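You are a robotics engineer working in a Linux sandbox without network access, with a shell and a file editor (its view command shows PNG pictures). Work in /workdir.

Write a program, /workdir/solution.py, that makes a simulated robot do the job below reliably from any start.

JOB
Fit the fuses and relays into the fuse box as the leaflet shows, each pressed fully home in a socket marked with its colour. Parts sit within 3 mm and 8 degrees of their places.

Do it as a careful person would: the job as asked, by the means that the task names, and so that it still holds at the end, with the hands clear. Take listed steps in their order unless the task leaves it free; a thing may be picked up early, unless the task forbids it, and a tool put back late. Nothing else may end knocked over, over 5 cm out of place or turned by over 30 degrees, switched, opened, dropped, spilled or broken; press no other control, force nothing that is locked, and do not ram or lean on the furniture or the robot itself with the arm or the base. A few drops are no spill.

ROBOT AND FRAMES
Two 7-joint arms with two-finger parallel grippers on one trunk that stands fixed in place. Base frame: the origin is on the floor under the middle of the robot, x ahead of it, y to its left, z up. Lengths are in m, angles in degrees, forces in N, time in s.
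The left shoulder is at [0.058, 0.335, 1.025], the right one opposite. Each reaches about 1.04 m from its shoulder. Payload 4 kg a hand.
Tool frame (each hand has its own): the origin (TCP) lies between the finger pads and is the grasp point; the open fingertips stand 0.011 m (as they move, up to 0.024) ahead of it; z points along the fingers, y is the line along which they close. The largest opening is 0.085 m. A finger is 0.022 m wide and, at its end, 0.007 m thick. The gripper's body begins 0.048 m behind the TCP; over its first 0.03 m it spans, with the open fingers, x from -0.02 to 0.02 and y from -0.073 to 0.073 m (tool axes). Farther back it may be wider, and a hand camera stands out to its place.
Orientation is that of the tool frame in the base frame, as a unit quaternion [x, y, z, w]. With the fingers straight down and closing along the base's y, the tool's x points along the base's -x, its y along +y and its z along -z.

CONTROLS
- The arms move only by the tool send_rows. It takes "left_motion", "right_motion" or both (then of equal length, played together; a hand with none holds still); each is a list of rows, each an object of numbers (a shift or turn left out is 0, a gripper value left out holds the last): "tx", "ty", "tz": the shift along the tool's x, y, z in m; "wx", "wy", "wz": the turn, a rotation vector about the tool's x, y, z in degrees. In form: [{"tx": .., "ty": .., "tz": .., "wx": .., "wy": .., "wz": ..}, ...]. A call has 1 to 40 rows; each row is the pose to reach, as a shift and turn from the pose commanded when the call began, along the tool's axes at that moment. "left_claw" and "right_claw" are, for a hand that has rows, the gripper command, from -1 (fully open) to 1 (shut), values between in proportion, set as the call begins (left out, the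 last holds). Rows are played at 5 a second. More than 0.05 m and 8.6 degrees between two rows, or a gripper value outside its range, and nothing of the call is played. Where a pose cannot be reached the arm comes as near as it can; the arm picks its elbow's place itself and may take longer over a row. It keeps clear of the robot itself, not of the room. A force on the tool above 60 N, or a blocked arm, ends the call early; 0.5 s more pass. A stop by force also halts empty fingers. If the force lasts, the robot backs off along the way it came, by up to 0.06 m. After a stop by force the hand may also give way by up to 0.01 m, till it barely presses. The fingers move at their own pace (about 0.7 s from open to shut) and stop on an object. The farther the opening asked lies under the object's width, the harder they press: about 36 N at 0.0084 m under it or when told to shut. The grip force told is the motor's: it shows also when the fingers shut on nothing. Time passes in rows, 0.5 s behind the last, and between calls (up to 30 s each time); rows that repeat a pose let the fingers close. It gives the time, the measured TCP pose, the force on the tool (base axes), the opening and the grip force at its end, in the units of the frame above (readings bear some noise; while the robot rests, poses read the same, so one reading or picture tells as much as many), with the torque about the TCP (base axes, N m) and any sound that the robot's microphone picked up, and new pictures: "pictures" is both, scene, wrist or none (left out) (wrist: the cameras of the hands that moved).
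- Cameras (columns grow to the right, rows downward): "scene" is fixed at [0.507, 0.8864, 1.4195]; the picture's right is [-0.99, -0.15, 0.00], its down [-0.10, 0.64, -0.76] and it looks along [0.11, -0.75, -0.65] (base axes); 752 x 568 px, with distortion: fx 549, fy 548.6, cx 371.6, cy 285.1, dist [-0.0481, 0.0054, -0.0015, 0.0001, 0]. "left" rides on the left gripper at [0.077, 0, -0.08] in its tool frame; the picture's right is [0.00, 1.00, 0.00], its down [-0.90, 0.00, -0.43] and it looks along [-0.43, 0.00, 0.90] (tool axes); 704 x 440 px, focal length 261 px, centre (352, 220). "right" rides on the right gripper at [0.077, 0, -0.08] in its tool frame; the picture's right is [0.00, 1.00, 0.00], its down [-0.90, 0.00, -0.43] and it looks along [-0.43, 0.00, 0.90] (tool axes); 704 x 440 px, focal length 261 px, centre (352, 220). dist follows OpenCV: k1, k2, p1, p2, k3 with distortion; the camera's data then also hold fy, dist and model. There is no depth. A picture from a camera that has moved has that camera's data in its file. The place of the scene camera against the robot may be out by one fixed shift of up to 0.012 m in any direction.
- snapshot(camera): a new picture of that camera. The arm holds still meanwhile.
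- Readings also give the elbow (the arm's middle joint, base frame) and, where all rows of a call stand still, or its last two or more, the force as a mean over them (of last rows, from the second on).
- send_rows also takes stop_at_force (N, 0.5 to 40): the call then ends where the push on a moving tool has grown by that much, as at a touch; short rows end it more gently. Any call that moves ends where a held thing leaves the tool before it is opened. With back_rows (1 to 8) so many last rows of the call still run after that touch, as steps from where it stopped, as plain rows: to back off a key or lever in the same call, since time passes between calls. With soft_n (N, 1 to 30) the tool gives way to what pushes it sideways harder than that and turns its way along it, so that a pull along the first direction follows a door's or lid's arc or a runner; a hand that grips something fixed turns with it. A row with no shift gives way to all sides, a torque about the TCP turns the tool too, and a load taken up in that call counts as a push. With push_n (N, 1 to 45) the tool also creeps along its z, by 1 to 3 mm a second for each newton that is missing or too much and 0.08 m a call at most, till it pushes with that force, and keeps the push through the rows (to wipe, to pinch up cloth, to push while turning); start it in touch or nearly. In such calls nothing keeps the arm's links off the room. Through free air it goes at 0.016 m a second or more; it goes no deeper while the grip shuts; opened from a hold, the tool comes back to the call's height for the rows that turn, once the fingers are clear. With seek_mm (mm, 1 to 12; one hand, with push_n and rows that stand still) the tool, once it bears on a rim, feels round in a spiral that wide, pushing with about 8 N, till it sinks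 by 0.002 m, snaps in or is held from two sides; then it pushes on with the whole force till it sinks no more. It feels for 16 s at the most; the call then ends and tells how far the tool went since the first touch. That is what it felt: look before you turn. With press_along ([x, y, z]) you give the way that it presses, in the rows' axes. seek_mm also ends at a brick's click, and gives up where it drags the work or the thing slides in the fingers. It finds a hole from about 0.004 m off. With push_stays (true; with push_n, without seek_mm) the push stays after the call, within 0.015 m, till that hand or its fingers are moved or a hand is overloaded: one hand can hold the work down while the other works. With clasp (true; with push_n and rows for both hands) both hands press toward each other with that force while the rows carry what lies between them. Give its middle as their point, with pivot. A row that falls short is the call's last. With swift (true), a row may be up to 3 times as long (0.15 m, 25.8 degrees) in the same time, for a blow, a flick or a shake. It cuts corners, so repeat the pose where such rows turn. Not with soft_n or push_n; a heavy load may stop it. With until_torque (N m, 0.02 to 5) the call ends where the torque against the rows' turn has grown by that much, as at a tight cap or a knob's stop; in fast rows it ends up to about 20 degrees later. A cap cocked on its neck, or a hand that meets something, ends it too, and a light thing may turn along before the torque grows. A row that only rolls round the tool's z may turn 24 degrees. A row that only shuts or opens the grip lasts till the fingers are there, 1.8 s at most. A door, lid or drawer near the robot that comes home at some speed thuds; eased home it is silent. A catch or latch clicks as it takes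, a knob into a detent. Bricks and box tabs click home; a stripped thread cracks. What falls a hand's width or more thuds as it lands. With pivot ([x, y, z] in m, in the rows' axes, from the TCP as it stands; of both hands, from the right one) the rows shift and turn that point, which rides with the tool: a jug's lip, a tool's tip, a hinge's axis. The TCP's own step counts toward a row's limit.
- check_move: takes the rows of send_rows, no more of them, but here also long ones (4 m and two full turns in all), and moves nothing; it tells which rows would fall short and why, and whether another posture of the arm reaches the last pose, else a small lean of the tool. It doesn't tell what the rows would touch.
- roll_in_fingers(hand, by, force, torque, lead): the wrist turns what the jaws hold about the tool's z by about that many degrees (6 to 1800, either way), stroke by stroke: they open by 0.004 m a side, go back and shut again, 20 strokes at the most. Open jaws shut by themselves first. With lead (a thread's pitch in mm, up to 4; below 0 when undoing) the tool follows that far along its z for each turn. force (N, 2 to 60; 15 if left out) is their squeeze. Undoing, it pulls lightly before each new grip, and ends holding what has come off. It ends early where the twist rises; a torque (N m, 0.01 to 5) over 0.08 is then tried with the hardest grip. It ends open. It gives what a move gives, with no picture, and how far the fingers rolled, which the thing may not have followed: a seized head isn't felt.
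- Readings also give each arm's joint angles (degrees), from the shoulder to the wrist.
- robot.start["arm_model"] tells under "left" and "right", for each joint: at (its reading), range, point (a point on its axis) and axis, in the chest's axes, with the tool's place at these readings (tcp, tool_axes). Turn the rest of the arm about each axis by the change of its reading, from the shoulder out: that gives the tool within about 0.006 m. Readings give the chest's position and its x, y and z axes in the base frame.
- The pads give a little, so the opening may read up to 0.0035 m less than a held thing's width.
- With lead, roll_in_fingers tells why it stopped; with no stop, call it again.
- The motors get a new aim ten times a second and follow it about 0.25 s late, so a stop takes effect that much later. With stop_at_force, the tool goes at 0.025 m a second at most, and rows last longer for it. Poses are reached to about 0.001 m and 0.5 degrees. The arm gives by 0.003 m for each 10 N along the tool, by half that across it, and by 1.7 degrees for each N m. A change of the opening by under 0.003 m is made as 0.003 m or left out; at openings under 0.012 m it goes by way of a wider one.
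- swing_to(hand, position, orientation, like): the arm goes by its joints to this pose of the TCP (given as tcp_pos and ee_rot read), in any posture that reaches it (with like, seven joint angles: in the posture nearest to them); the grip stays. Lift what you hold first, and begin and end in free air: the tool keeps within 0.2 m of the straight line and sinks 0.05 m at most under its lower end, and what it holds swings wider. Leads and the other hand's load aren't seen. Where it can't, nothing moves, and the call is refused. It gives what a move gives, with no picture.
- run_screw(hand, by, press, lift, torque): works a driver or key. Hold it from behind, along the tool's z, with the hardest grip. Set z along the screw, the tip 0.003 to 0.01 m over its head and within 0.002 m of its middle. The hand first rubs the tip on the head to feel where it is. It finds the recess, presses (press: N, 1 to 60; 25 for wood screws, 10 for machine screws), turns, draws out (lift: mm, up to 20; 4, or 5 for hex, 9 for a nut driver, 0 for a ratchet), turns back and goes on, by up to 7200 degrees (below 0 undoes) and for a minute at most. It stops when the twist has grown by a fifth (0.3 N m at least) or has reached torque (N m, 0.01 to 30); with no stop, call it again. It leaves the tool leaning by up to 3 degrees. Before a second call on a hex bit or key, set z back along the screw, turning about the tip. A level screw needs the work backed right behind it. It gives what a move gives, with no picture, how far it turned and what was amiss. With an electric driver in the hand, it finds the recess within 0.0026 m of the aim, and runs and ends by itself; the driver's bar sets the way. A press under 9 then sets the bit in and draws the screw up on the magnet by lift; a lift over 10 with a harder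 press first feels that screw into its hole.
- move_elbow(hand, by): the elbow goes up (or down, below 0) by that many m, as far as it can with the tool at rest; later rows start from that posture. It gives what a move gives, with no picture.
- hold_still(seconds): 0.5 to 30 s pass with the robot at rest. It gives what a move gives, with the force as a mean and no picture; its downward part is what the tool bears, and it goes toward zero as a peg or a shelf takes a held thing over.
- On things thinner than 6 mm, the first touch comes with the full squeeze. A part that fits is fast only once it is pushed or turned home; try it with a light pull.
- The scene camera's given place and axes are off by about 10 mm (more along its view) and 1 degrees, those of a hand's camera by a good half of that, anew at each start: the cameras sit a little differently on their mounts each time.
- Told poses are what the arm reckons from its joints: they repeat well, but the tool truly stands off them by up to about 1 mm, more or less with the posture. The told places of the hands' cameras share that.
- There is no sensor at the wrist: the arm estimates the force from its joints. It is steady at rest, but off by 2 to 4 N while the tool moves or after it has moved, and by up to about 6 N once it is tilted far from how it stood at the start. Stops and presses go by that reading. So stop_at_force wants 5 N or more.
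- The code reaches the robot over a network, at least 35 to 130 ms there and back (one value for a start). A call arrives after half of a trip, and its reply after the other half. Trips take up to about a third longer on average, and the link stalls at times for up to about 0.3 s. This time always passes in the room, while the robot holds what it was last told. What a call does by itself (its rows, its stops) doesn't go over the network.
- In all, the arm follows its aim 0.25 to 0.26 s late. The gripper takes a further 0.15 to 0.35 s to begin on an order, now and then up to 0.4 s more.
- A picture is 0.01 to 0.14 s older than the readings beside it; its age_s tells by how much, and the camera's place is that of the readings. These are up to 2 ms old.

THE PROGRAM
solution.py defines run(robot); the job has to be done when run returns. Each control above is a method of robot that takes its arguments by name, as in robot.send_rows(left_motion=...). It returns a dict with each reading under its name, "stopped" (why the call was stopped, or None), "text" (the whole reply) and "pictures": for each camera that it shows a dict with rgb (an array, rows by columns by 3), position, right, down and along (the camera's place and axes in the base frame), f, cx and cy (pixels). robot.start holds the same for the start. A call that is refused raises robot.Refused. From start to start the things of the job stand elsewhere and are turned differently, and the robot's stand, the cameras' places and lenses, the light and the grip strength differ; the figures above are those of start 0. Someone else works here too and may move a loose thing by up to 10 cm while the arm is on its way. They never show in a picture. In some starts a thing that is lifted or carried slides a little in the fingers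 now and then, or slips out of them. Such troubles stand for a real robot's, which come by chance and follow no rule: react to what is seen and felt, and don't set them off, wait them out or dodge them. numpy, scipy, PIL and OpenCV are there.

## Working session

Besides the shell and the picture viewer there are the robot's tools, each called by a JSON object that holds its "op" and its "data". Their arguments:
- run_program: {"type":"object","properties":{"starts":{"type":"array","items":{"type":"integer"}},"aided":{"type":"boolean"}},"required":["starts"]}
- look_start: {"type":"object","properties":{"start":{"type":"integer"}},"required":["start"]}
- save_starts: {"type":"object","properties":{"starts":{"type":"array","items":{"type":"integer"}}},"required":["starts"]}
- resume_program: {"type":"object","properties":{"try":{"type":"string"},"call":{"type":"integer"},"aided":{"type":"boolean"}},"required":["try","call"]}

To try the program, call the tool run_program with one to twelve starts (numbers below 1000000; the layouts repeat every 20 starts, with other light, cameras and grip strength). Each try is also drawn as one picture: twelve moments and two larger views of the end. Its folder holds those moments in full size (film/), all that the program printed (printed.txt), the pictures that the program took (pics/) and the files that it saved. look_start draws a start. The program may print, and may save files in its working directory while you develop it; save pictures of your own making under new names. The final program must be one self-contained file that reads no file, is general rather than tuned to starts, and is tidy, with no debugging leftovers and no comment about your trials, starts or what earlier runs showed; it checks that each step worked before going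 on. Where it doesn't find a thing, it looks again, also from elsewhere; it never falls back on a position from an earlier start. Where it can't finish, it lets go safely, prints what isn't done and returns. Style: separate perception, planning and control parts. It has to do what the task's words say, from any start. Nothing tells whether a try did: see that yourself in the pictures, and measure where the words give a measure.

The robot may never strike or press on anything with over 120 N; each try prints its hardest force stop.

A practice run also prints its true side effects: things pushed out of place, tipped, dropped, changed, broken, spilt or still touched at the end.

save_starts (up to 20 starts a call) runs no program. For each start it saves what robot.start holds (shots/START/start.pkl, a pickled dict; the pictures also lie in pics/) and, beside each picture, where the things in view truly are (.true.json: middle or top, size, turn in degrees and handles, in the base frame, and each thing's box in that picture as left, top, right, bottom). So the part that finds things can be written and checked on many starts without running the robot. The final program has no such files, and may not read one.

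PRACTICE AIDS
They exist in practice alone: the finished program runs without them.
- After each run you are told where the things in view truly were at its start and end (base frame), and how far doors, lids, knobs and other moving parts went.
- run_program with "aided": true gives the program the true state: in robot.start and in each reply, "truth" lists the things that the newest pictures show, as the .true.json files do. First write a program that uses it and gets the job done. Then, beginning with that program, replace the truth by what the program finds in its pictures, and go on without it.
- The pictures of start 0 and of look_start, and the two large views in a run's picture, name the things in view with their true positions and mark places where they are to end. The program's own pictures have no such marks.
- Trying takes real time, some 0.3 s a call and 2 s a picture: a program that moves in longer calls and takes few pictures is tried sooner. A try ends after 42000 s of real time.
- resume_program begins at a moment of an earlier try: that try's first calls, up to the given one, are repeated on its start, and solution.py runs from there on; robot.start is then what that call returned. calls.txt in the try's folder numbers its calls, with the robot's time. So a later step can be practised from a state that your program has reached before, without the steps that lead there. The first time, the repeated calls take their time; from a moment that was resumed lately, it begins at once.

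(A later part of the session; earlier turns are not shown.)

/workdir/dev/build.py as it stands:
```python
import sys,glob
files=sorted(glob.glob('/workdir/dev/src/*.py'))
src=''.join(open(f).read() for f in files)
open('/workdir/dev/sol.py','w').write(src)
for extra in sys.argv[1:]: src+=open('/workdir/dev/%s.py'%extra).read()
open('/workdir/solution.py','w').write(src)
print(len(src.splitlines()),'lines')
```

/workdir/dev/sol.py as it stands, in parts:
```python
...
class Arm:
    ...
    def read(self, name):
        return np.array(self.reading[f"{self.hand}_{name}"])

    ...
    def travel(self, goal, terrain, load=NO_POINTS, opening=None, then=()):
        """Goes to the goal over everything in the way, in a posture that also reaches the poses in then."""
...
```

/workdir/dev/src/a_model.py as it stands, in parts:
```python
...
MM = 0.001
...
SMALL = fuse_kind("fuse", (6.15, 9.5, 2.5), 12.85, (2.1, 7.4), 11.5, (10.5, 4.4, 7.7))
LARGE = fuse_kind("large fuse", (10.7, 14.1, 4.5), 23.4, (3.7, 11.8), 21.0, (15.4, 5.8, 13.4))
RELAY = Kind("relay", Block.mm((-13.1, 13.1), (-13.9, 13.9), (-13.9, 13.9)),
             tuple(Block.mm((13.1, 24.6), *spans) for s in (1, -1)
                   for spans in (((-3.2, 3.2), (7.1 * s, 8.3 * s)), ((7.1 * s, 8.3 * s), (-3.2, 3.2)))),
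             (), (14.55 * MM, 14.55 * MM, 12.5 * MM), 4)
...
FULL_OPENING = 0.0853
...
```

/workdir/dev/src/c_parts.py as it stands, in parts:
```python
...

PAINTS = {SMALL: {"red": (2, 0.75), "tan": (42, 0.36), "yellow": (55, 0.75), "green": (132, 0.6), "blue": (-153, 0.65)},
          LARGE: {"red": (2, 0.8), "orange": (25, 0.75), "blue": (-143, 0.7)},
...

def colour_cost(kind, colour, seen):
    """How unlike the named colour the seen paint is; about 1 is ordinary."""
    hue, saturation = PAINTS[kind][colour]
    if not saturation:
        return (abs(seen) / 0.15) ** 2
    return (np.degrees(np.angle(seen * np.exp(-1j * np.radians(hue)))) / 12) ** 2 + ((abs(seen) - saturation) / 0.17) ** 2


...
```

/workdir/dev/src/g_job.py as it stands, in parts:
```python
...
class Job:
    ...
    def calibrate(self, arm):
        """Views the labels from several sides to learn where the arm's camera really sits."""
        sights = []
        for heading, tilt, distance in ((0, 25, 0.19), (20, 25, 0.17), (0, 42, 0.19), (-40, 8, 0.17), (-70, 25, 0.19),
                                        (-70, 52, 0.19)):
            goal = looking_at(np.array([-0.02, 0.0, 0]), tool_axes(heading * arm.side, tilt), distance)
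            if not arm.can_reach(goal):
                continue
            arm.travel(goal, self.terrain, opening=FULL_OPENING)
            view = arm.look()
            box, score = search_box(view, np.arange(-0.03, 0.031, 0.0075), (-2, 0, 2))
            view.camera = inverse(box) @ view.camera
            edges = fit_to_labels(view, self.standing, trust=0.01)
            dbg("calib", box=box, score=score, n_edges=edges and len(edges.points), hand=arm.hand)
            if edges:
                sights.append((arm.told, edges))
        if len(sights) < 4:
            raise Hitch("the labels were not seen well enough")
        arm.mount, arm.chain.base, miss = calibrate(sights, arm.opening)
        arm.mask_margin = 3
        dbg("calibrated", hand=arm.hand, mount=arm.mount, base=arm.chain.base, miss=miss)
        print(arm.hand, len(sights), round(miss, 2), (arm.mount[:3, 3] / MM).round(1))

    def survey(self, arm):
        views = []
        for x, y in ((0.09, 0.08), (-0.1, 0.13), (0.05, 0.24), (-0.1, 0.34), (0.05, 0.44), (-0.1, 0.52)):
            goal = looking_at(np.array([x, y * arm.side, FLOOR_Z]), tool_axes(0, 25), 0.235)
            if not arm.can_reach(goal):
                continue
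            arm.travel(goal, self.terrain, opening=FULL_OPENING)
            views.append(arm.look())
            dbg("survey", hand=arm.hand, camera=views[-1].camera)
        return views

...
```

View /workdir/runs/005_start0/film.png

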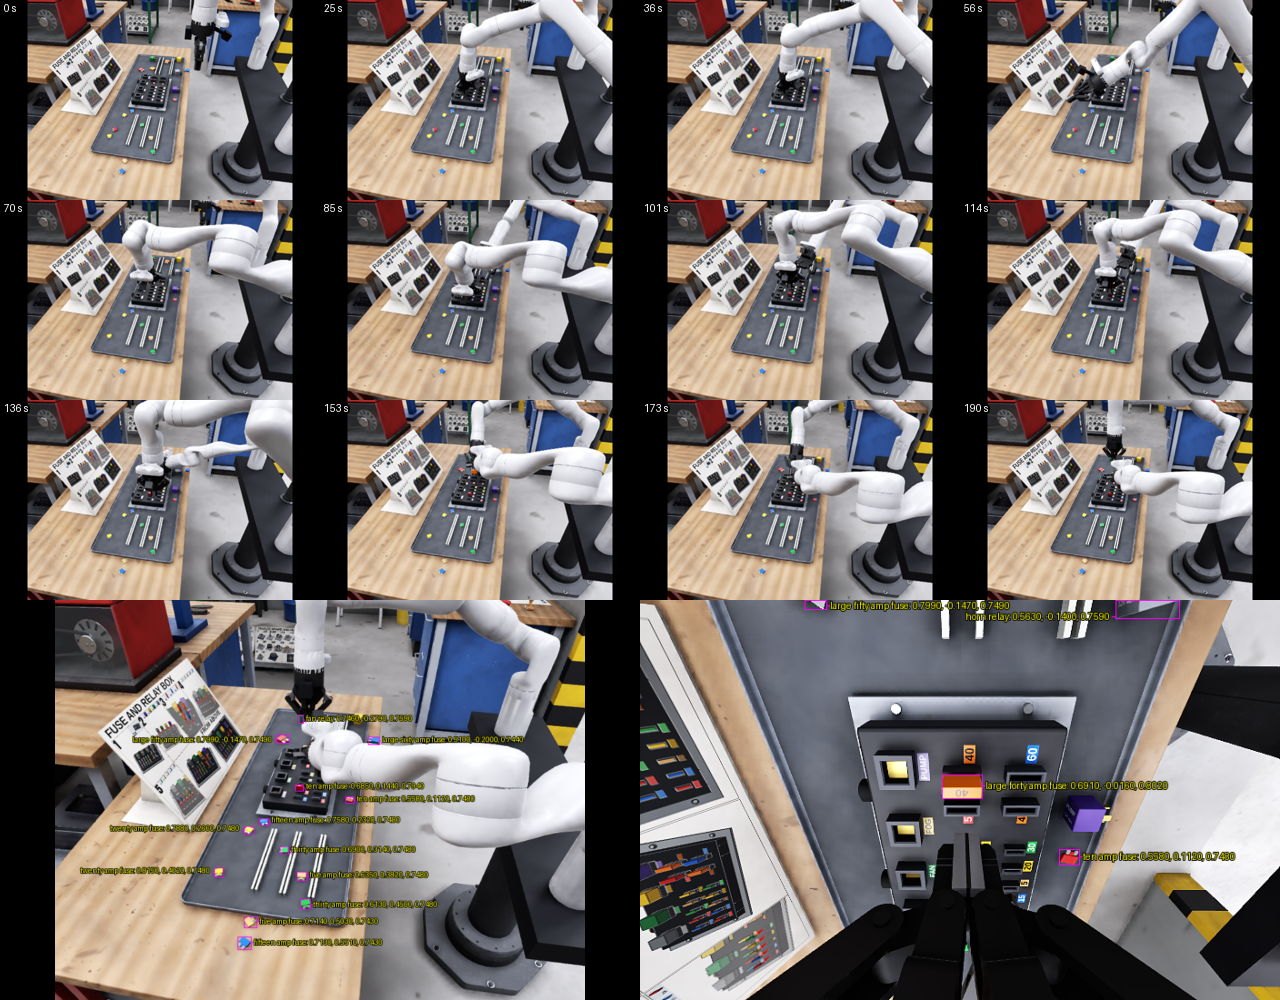

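```bash
cd /workdir && cat runs/005_start0/solution.py | head -220; ls runs/005_start0/pics; cat runs/005_start0/printed.txt | head -120
```

```text
import numpy as np
from scipy.spatial.transform import Rotation as Rot
def unit(v):
    v=np.asarray(v,float); return v/np.linalg.norm(v,axis=-1,keepdims=True)
def skew(v):
    return np.array([[0,-v[2],v[1]],[v[2],0,-v[0]],[-v[1],v[0],0.]])
class Chain:
    def __init__(s,start,hand):
        m=start['arm_model'][hand]; c=np.array(start['chest position']); A=np.array(start['chest axes']).T
        s.q0=np.radians(m['at']); s.lo,s.hi=np.radians(m['range']).T
        s.pt=np.array(m['point'])@A.T+c; s.ax=unit(np.array(m['axis'])@A.T)
        s.tcp=A@np.array(m['tcp'])+c; s.R0=Rot.from_matrix(A@np.array(m['tool_axes']).T).as_matrix()
        s.K=np.array([skew(a) for a in s.ax]); s.K2=s.K@s.K
    def fk(s,q):
        q=np.atleast_2d(q); n=len(q); d=q-s.q0
        R=np.tile(np.eye(3),(n,1,1)); t=np.zeros((n,3)); P=np.empty((n,7,3)); A=np.empty((n,7,3))
        for i in range(7):
            P[:,i]=R@s.pt[i]+t; A[:,i]=R@s.ax[i]
            R=R@(np.eye(3)+np.sin(d[:,i])[:,None,None]*s.K[i]+(1-np.cos(d[:,i]))[:,None,None]*s.K2[i])
            t=P[:,i]-R@s.pt[i]
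        return R@s.tcp+t,R@s.R0,P,A
    def solve(s,p,R,q,iters=40,margin=np.radians(6),pull=0.15):
        q=np.array(np.atleast_2d(q)); lo=s.lo+margin; hi=s.hi-margin; lo[3]=max(lo[3],np.radians(14))
        mid=(lo+hi)/2; half=(hi-lo)/2
        for it in range(iters+1):
            tp,tR,P,A=s.fk(q)
            e=np.concatenate([p-tp,0.3*Rot.from_matrix(R@tR.transpose(0,2,1)).as_rotvec()],1)
            err=np.linalg.norm(e,axis=1)
            if it==iters: break
            J=np.concatenate([np.cross(A,tp[:,None]-P),0.3*A],2).transpose(0,2,1)
            u=(q-mid)/half; w=np.clip(1-u**6,0.02,1)
            JW=J*w[:,None,:]
            G=JW@J.transpose(0,2,1)+1e-4*np.eye(6)
            bias=-pull*(u**3+0.3*u*np.array([0,0,1,0,1,0,0]))*(it<iters-6)
            e=e*np.minimum(1,0.12/np.maximum(err,1e-9))[:,None]-(J@bias[...,None])[...,0]
            dq=(JW.transpose(0,2,1)@np.linalg.solve(G,e[...,None]))[...,0]+bias
            dq*=np.minimum(1,0.5/np.maximum(np.abs(dq).max(1),1e-9))[:,None]
            q=np.clip(q+dq,lo,hi)
        return q,err
    def best(s,p,R):
        side=np.sign(s.pt[0,1])
        seeds=np.radians([[-10*0,35,a,80,0,65,b] for a in (-30,20) for b in (-120,0,120)])
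        q,err=s.solve(np.tile(p,(len(seeds),1)),np.tile(R,(len(seeds),1,1)),seeds)
        u=(q-(s.lo+s.hi)/2)/((s.hi-s.lo)/2)
        c=(u**4).sum(1)+1000*err
        i=np.argmin(c); return q[i],err[i]
import numpy as np, pickle
from scipy.spatial.transform import Rotation as Rot
CAM_P=np.array([0.077,0,-0.08])
CAM_R=np.array([[0,1,0],[-0.903,0,-0.4296],[-0.4296,0,0.903]]).T
def tool(head,tilt,top=True):
    h=np.radians(head); t=np.radians(tilt)
    z=np.array([np.cos(h)*np.sin(t),np.sin(h)*np.sin(t),-np.cos(t)]); x=np.array([np.cos(h)*np.cos(t),np.sin(h)*np.cos(t),np.sin(t)])*(1 if top else -1)
    return np.column_stack([x,np.cross(z,x),z])
LOG=[]
class Arm:
    def __init__(s,robot,hand):
        s.robot=robot; s.hand=hand; s.take(robot.start); s.p=s.mp.copy(); s.R=s.mR.copy(); s.chain=Chain(robot.start,hand)
    def take(s,r):
        s.last=r; s.mp=np.array(r[s.hand+'_tcp_pos']); s.mR=Rot.from_quat(r[s.hand+'_ee_rot']).as_matrix(); s.q=np.radians(r[s.hand+'_joint angles'])
    def rows(s,p,R,step=0.04,turn=8.0,nmin=1):
        d=s.R.T@(np.asarray(p)-s.p); w=Rot.from_matrix(s.R.T@R).as_rotvec(degrees=True)
        n=int(max(nmin,np.ceil(np.linalg.norm(d)/step),np.ceil(np.linalg.norm(w)/turn)))
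        return [dict(zip(('tx','ty','tz','wx','wy','wz'),map(float,np.r_[d,w]*(i+1)/n))) for i in range(n)]
    def go(s,p,R=None,claw=None,step=0.04,turn=8.0,hold=0,**kw):
        R=s.R if R is None else R
        rows=s.rows(p,R,step,turn); rows+= [rows[-1]]*hold
        if claw is not None: kw[s.hand+'_claw']=claw
        r=s.robot.send_rows(**{s.hand+'_motion':rows},**kw); s.take(r)
        s.p=np.array(p,float); s.R=R
        if r['stopped'] or np.linalg.norm(s.mp-s.p)>0.004:
            print('STOP',r['stopped'],s.mp,s.p); s.p=s.mp.copy(); s.R=s.mR.copy()
        return r
    def swing(s,p,R):
        q,e=s.chain.best(np.array(p),R)
        if e>1e-3: print('no ik',p); return False
        try: r=s.robot.swing_to(hand=s.hand,position=list(map(float,p)),orientation=list(map(float,Rot.from_matrix(R).as_quat())),like=list(map(float,np.degrees(q))))
        except s.robot.Refused as ex: print('refused',ex); return False
        s.take(r); s.p=np.array(p,float); s.R=R; return True
    def reach(s,p,R,high=0.93):
        p=np.array(p,float)
        q,e=s.chain.best(p,R)
        if e>1e-3: print('no ik',p); return False
        c=s.robot.check_move(**{s.hand+'_motion':s.rows(p,R)})
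        if not LOG or len(LOG)<3: print(c)
        if np.abs(q-s.q).max()>1.2:
            s.go(np.r_[s.p[:2],max(high,s.p[2])])
            if not s.swing(np.r_[p[:2],max(high,p[2])],R): return False
        s.go(p,R,hold=2); return True
    def snap(s,tag='',camera=None):
        r=s.robot.snapshot(camera=camera or s.hand)
        LOG.append(dict(tag=tag,hand=s.hand,cam=camera or s.hand,pic=r['pictures'][camera or s.hand],read={k:v for k,v in s.last.items() if k not in('pictures','text')},p=s.p.copy(),R=s.R.copy()))
    def look(s,target,R,dist,tag=''):
        p=np.asarray(target)-(R@CAM_R)[:,2]*dist-R@CAM_P
        if s.reach(p,R): s.snap(tag)
def save(): pickle.dump(LOG,open('log.pkl','wb'))
O=np.array([0.6875,0.0699,0.784]); RB=Rot.from_rotvec([0,0,-0.0023]).as_matrix()
def claw(w): return float(np.clip(1-2*w/0.0853,-1,1))
def show(A,tag):
    r=A.last; h=A.hand
    print(tag,'t',r['clock'],'err',((A.mp-A.p)*1e3).round(1),'z',A.mp[2].round(4),'F',r[h+'_wrist_force'],'open',r[h+'_opening'],r[h+'_grasp_force'],[l for l in r['text'].split('\n') if not l.startswith(('left_','right_','chest','clock','left joints','right joints'))], r['stopped'] or '')
def go(A,p,R=None,tag='',**kw):
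    R=A.R if R is None else R
    p=np.array(p,float); rows=A.rows(p,R,kw.pop('step',0.04)); rows+=[rows[-1]]*kw.pop('hold',1)
    if 'claw' in kw: kw[A.hand+'_claw']=kw.pop('claw')
    r=A.robot.send_rows(**{A.hand+'_motion':rows},**kw); A.take(r); A.p=p; A.R=R
    if tag: show(A,tag)
def resync(A):
    A.p=A.mp.copy(); go(A,A.p+[0,0,0.03],tag='resync'); A.p=A.mp.copy()
def fit(A,B,c,yaw,floor,Ab,An,width,length,socket,head,depth,obs,alpha=27,off=(0,0,0)):
    b=np.array([np.cos(np.radians(yaw)),np.sin(np.radians(yaw)),0]); n=np.array([0,0,1.])
    c=np.array([c[0],c[1],floor]); R=tool(yaw,90-alpha)
    corner=np.array([c[0],c[1],0])+Ab*b+An*n
    p=corner-R@[-0.011,0,0.0244]
    A.reach(p+[0,0,0.05],R); go(A,A.p,claw=claw(width+0.012),hold=4)
    go(A,p,step=0.015,tag='down'); go(A,p,claw=1,hold=5,tag='shut'); A.snap('shut')
    tipT=R.T@(c+b*length/2-p)
    go(A,p+[0,0,0.10],tag='lift')
    R2=RB@tool(head,alpha,False); S=O+RB@socket
    p2=S-R2@tipT+off
    go(A,p2+[0,0,0.07],R2,tag='over'); go(A,p2+[0,0,0.010],tag='hover'); A.snap('hover')
    B.look(S,obs,0.21,'obs')
    go(A,p2+[0,0,0.001],step=0.003,tag='near'); print('rim z',p2[2])
    dn=list(map(float,R2.T@[0,0,-1]))
    for f in (5,10,15,20,30):
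        go(A,A.p,hold=9,push_n=f,press_along=dn,tag='push %d'%f)
    B.snap('in'); A.snap('in')
    go(A,A.p,claw=claw(width+0.008),hold=5,tag='open')
    resync(A); B.snap('released')
    R3=RB@tool(head,5,False); top=S+[0,0,length-depth]; p3=top-R3@[0,0,0.0243]
    go(A,p3+[0,0,0.03],R3,claw=1); go(A,p3+[0,0,0.006],tag='above'); print('seat z',p3[2])
    for f in (5,15,30,45):
        go(A,A.p,hold=9,push_n=f,tag='press %d'%f)
    resync(A); go(A,p3+[0,0,0.06]); B.snap('pressed')
def run(robot):
    L=Arm(robot,'left'); R=Arm(robot,'right')
    R.go([0.45,-0.30,1.0])
    p=O+[0.02,0.06,0.0243]
    L.reach(p+[0,0,0.05],tool(-45,10,False)); go(L,p+[0,0,0.02],claw=1,hold=5); go(L,p+[0,0,0.002],tag='above')
    for d in (0,2,4,8,12,16,20,12,4,0,-4): go(L,p-[0,0,d/1e3],step=0.002,hold=3,tag='depth %d'%d)
    go(L,p+[0,0,0.08],tag='up')
    fit(L,R,[0.805,0.360],27,0.7475,-0.0012,0.7452,0.019,0.019,[-0.0043,0.074,0.0077],-90,0.0067,tool(70,60),off=(0.0003,-0.0003,0))
    L.go(L.p+[-0.05,0.15,0.05])
    fit(R,L,[0.732,-0.172],-31,0.7495,-0.004,0.7455,0.028,0.034,[0.0019,-0.0862,0.0134],90,0.0127,tool(-70,60),alpha=32)
    save()
000_left.json
000_left.png
000_right.json
000_right.png
000_scene.json
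000_scene.png
034_left.json
034_left.png
039_left.json
039_left.png
045_right.json
045_right.png
055_right.json
055_right.png
056_left.json
056_left.png
059_right.json
059_right.png
071_right.json
071_right.png
082_right.json
082_right.png
086_right.json
086_right.png
093_left.json
093_left.png
101_left.json
101_left.png
102_right.json
102_right.png
106_left.json
106_left.png
116_left.json
116_left.png
{'stopped': None, 'text': 'left hand would fall short: row 9 (row 9: joint 7 at its end (1 is at the shoulder); short by 0.003 m and 0.0 degrees; another posture of the arm reaches the last pose)', 'left hand would fall short': 'row 9 (row 9: joint 7 at its end (1 is at the shoulder); short by 0.003 m and 0.0 degrees; another posture of the arm reaches the last pose)', 'pictures': {}}
above t 23.6 err [-0.1  0.4  0.5] z 0.8108 F [0.8, 0.6, -0.1] open 0.0 27.8 [] 
depth 0 t 25.3 err [-0.2  0.6  0.3] z 0.8086 F [0.5, 0.8, 0.7] open 0.0 27.9 [] 
depth 2 t 26.9 err [-0.2  0.5  2.3] z 0.8086 F [-0.7, 1.1, 3.6] open 0.0 25.7 [] 
depth 4 t 28.6 err [-0.1  0.5  4.3] z 0.8086 F [-2.2, 2.5, 6.6] open 0.0 26.3 [] 
depth 8 t 30.4 err [-0.1  0.5  8.3] z 0.8086 F [-4.0, 2.1, 11.6] open 0.0 25.4 [] 
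depth 12 t 32.3 err [-0.1  0.5 12.3] z 0.8086 F [-6.2, 2.8, 16.9] open 0.0 26.4 [] 
depth 16 t 34.2 err [-0.1  0.5 16.3] z 0.8086 F [-8.6, 3.4, 22.3] open 0.0 26.0 [] 
depth 20 t 36.0 err [-0.1  0.5 20.3] z 0.8086 F [-10.7, 4.0, 27.7] open 0.0 26.0 [] 
depth 12 t 38.3 err [ 0.   0.5 12.3] z 0.8086 F [-6.2, 2.8, 17.0] open 0.0 25.9 [] 
depth 4 t 40.6 err [0.  0.5 4.3] z 0.8086 F [-1.7, 1.4, 6.2] open 0.0 25.9 [] 
depth 0 t 42.4 err [0.  0.5 0.3] z 0.8086 F [0.5, 0.9, 0.7] open 0.0 28.6 [] 
depth -4 t 44.3 err [0.1 0.1 0.2] z 0.8125 F [0.7, 1.0, 0.7] open 0.0 27.8 [] 
up t 45.5 err [ 0.3 -0.1  0.4] z 0.8887 F [-0.3, 1.2, -0.3] open 0.0 28.3 [] 
{'stopped': None, 'text': 'every row is in reach', 'every row is in reach': '', 'pictures': {}}
down t 62.1 err [ 0.1  0.4 -0.3] z 0.7658 F [1.0, 1.1, 0.3] open 0.0309 0.1 [] 
shut t 64.5 err [ 0.1  0.4 -0.3] z 0.7658 F [1.0, 1.2, 0.2] open 0.019 36.3 [] 
lift t 66.1 err [-0.3  0.4  0.2] z 0.8663 F [2.1, -0.2, 0.3] open 0.019 35.9 [] 
over t 69.8 err [-0.2 -0.7 -0.2] z 0.8889 F [0.4, 1.2, -0.8] open 0.019 35.6 [] 
hover t 71.1 err [-0.1  0.3 -0.3] z 0.8288 F [-1.2, 0.2, -1.3] open 0.019 35.6 [] 
{'stopped': None, 'text': 'every row is in reach', 'every row is in reach': '', 'pictures': {}}
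near t 82.0 err [-0.1 -0.3 -0.2] z 0.8199 F [0.3, 0.4, -0.8] open 0.019 36.1 [] 
rim z 0.8191466636930612
push 5 t 84.6 err [ 0.4 -0.5 -3.3] z 0.8168 F [-1.6, 0.2, 5.0] open 0.019 35.2 [] 
push 10 t 87.3 err [ 0.6 -0.3 -3.8] z 0.8163 F [-3.2, 1.2, 9.9] open 0.019 35.4 [] 
push 15 t 90.0 err [ 0.9 -0.2 -5.5] z 0.8146 F [-3.0, 2.4, 14.4] open 0.019 36.2 [] 
push 20 t 92.6 err [ 1.5 -0.5 -9.1] z 0.811 F [-4.6, 2.4, 20.9] open 0.019 35.2 ['heard: snap'] 
push 30 t 95.3 err [ 1.4 -0.5 -9.4] z 0.8107 F [-6.9, 4.1, 30.2] open 0.019 36.2 [] 
open t 98.7 err [ 1.4 -0.5 -9.4] z 0.8107 F [0.3, 0.2, -0.1] open 0.0269 0.0 [] 
resync t 99.8 err [ -1.3   0.1 -20.8] z 0.8199 F [0.3, 0.6, -1.7] open 0.0269 0.0 [] 
above t 102.4 err [-0.6  0.3  0.7] z 0.8349 F [-1.1, 1.1, -0.7] open 0.0 29.0 [] 
seat z 0.8282075311636294
press 5 t 105.1 err [-0.1 -0.3 -6.4] z 0.8278 F [-0.6, 1.0, 4.7] open 0.0 25.3 [] 
press 15 t 107.8 err [-0.1 -0.5 -6.6] z 0.8276 F [-4.9, 3.5, 14.6] open 0.0 25.9 [] 
press 30 t 110.4 err [-0.1 -0.6 -6.9] z 0.8273 F [-10.7, 6.9, 28.8] open 0.0 25.8 [] 
press 45 t 113.2 err [-0.2 -0.5 -7.4] z 0.8268 F [-14.4, 9.3, 44.3] open 0.0 26.1 [] 
resync t 114.2 err [  0.3  -0.9 -29. ] z 0.8278 F [-0.3, 3.8, 5.6] open 0.0 25.9 [] 
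down t 134.0 err [0.9 0.2 4.7] z 0.7725 F [0.2, 0.2, 8.7] open 0.0405 0.8 [] 
shut t 136.3 err [ 0.4 -1.3  3. ] z 0.7708 F [0.0, 0.0, 5.9] open 0.0279 35.8 [] 
lift t 137.9 err [-0.2  0.2 -0.3] z 0.8675 F [-0.5, 0.3, -1.5] open 0.0279 35.6 [] 
over t 141.5 err [ 0.4 -0.  -0.2] z 0.9031 F [-1.5, -0.6, 0.4] open 0.0279 36.1 [] 
hover t 142.8 err [ 0.2 -0.1  0.1] z 0.8434 F [-1.2, -1.6, 0.2] open 0.0279 35.7 [] 
near t 156.2 err [ 0.  -0.  -0.5] z 0.8338 F [-1.3, -1.9, 1.7] open 0.0279 35.4 [] 
rim z 0.8332632616396515
push 5 t 158.8 err [ 0.9 -0.9 -4.3] z 0.83 F [-0.2, -3.9, 4.4] open 0.0279 36.2 [] 
push 10 t 161.5 err [ 1.  -1.2 -8.3] z 0.826 F [-2.4, -4.9, 9.7] open 0.0279 36.0 [] 
push 15 t 164.1 err [ 1.2 -1.5 -9.2] z 0.8251 F [-4.2, -6.0, 14.8] open 0.0279 36.3 [] 
push 20 t 166.8 err [  1.5  -1.7 -10.4] z 0.8239 F [-6.3, -7.0, 19.4] open 0.0279 35.7 [] 
push 30 t 169.4 err [  1.3  -1.6 -15. ] z 0.8193 F [-10.5, -10.4, 29.2] open 0.0279 35.6 ['heard: snap'] 
open t 172.7 err [  1.3  -1.8 -15. ] z 0.8193 F [-1.4, -2.1, 0.0] open 0.036 0.1 [] 
resync t 173.7 err [ -1.5   2.2 -22.5] z 0.8268 F [-1.3, -1.9, 0.8] open 0.036 0.0 [] 
above t 176.5 err [-0.2 -0.2 -0. ] z 0.8489 F [-1.3, -0.7, 0.6] open 0.0 28.6 [] 
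seat z 0.8429075311636294
press 5 t 179.2 err [ 0.5  0.2 -5.6] z 0.8433 F [-1.8, -0.8, 4.6] open 0.0 26.0 [] 
press 15 t 181.9 err [ 0.5  0.3 -5.8] z 0.8431 F [-3.9, -2.2, 14.0] open 0.0 25.9 [] 
press 30 t 184.5 err [ 0.4  0.7 -6. ] z 0.8429 F [-12.0, -7.5, 29.4] open 0.0 25.7 [] 
press 45 t 187.2 err [ 0.3  0.6 -6.2] z 0.8427 F [-18.3, -11.0, 44.3] open 0.0 26.4 [] 
resync t 188.3 err [  0.4   0.5 -29.5] z 0.8432 F [-0.7, -2.4, 7.4] open 0.0 25.9 [] 
```

```bash
cd /workdir && python3 - <<'E'
import re
p='dev/src/c_parts.py'; s=open(p).read()
a=s.index('PAINTS = {'); b=s.index('def colour_cost')
s=s[:a]+'''PAINTS = {SMALL: {"red": (2, 0.7), "tan": (35, 0.41), "yellow": (50, 0.59), "green": (132, 0.53), "blue": (-147, 0.6)},
          LARGE: {"red": (2, 0.76), "orange": (24, 0.72), "blue": (-142, 0.65)},
          RELAY: {"purple": (-101, 0.51), "yellow": (44, 0.74), "green": (133, 0.53), "grey": (0, 0.0)}}


'''+s[b:]
open(p,'w').write(s)
p='dev/src/g_job.py'; s=open(p).read()
s=s.replace('''((0.09, 0.08), (-0.1, 0.13), (0.05, 0.24), (-0.1, 0.34), (0.05, 0.44), (-0.1, 0.52))''','''((0.09, 0.06), (-0.14, 0.04), (-0.14, 0.19), (0.06, 0.22), (0.06, 0.37), (-0.14, 0.35), (-0.14, 0.51), (0.04, 0.51))''')
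s=s.replace('''            arm.travel(goal, self.terrain, opening=FULL_OPENING)
            views.append''','''            arm.travel(goal, self.terrain, opening=0.004)
            views.append''')
s=s.replace('''        print(arm.hand, len(sights), round(miss, 2), (arm.mount[:3, 3] / MM).round(1))\n''','')
open(p,'w').write(s)
E
python3 dev/build.py debug
```

```text
1266 lines
```

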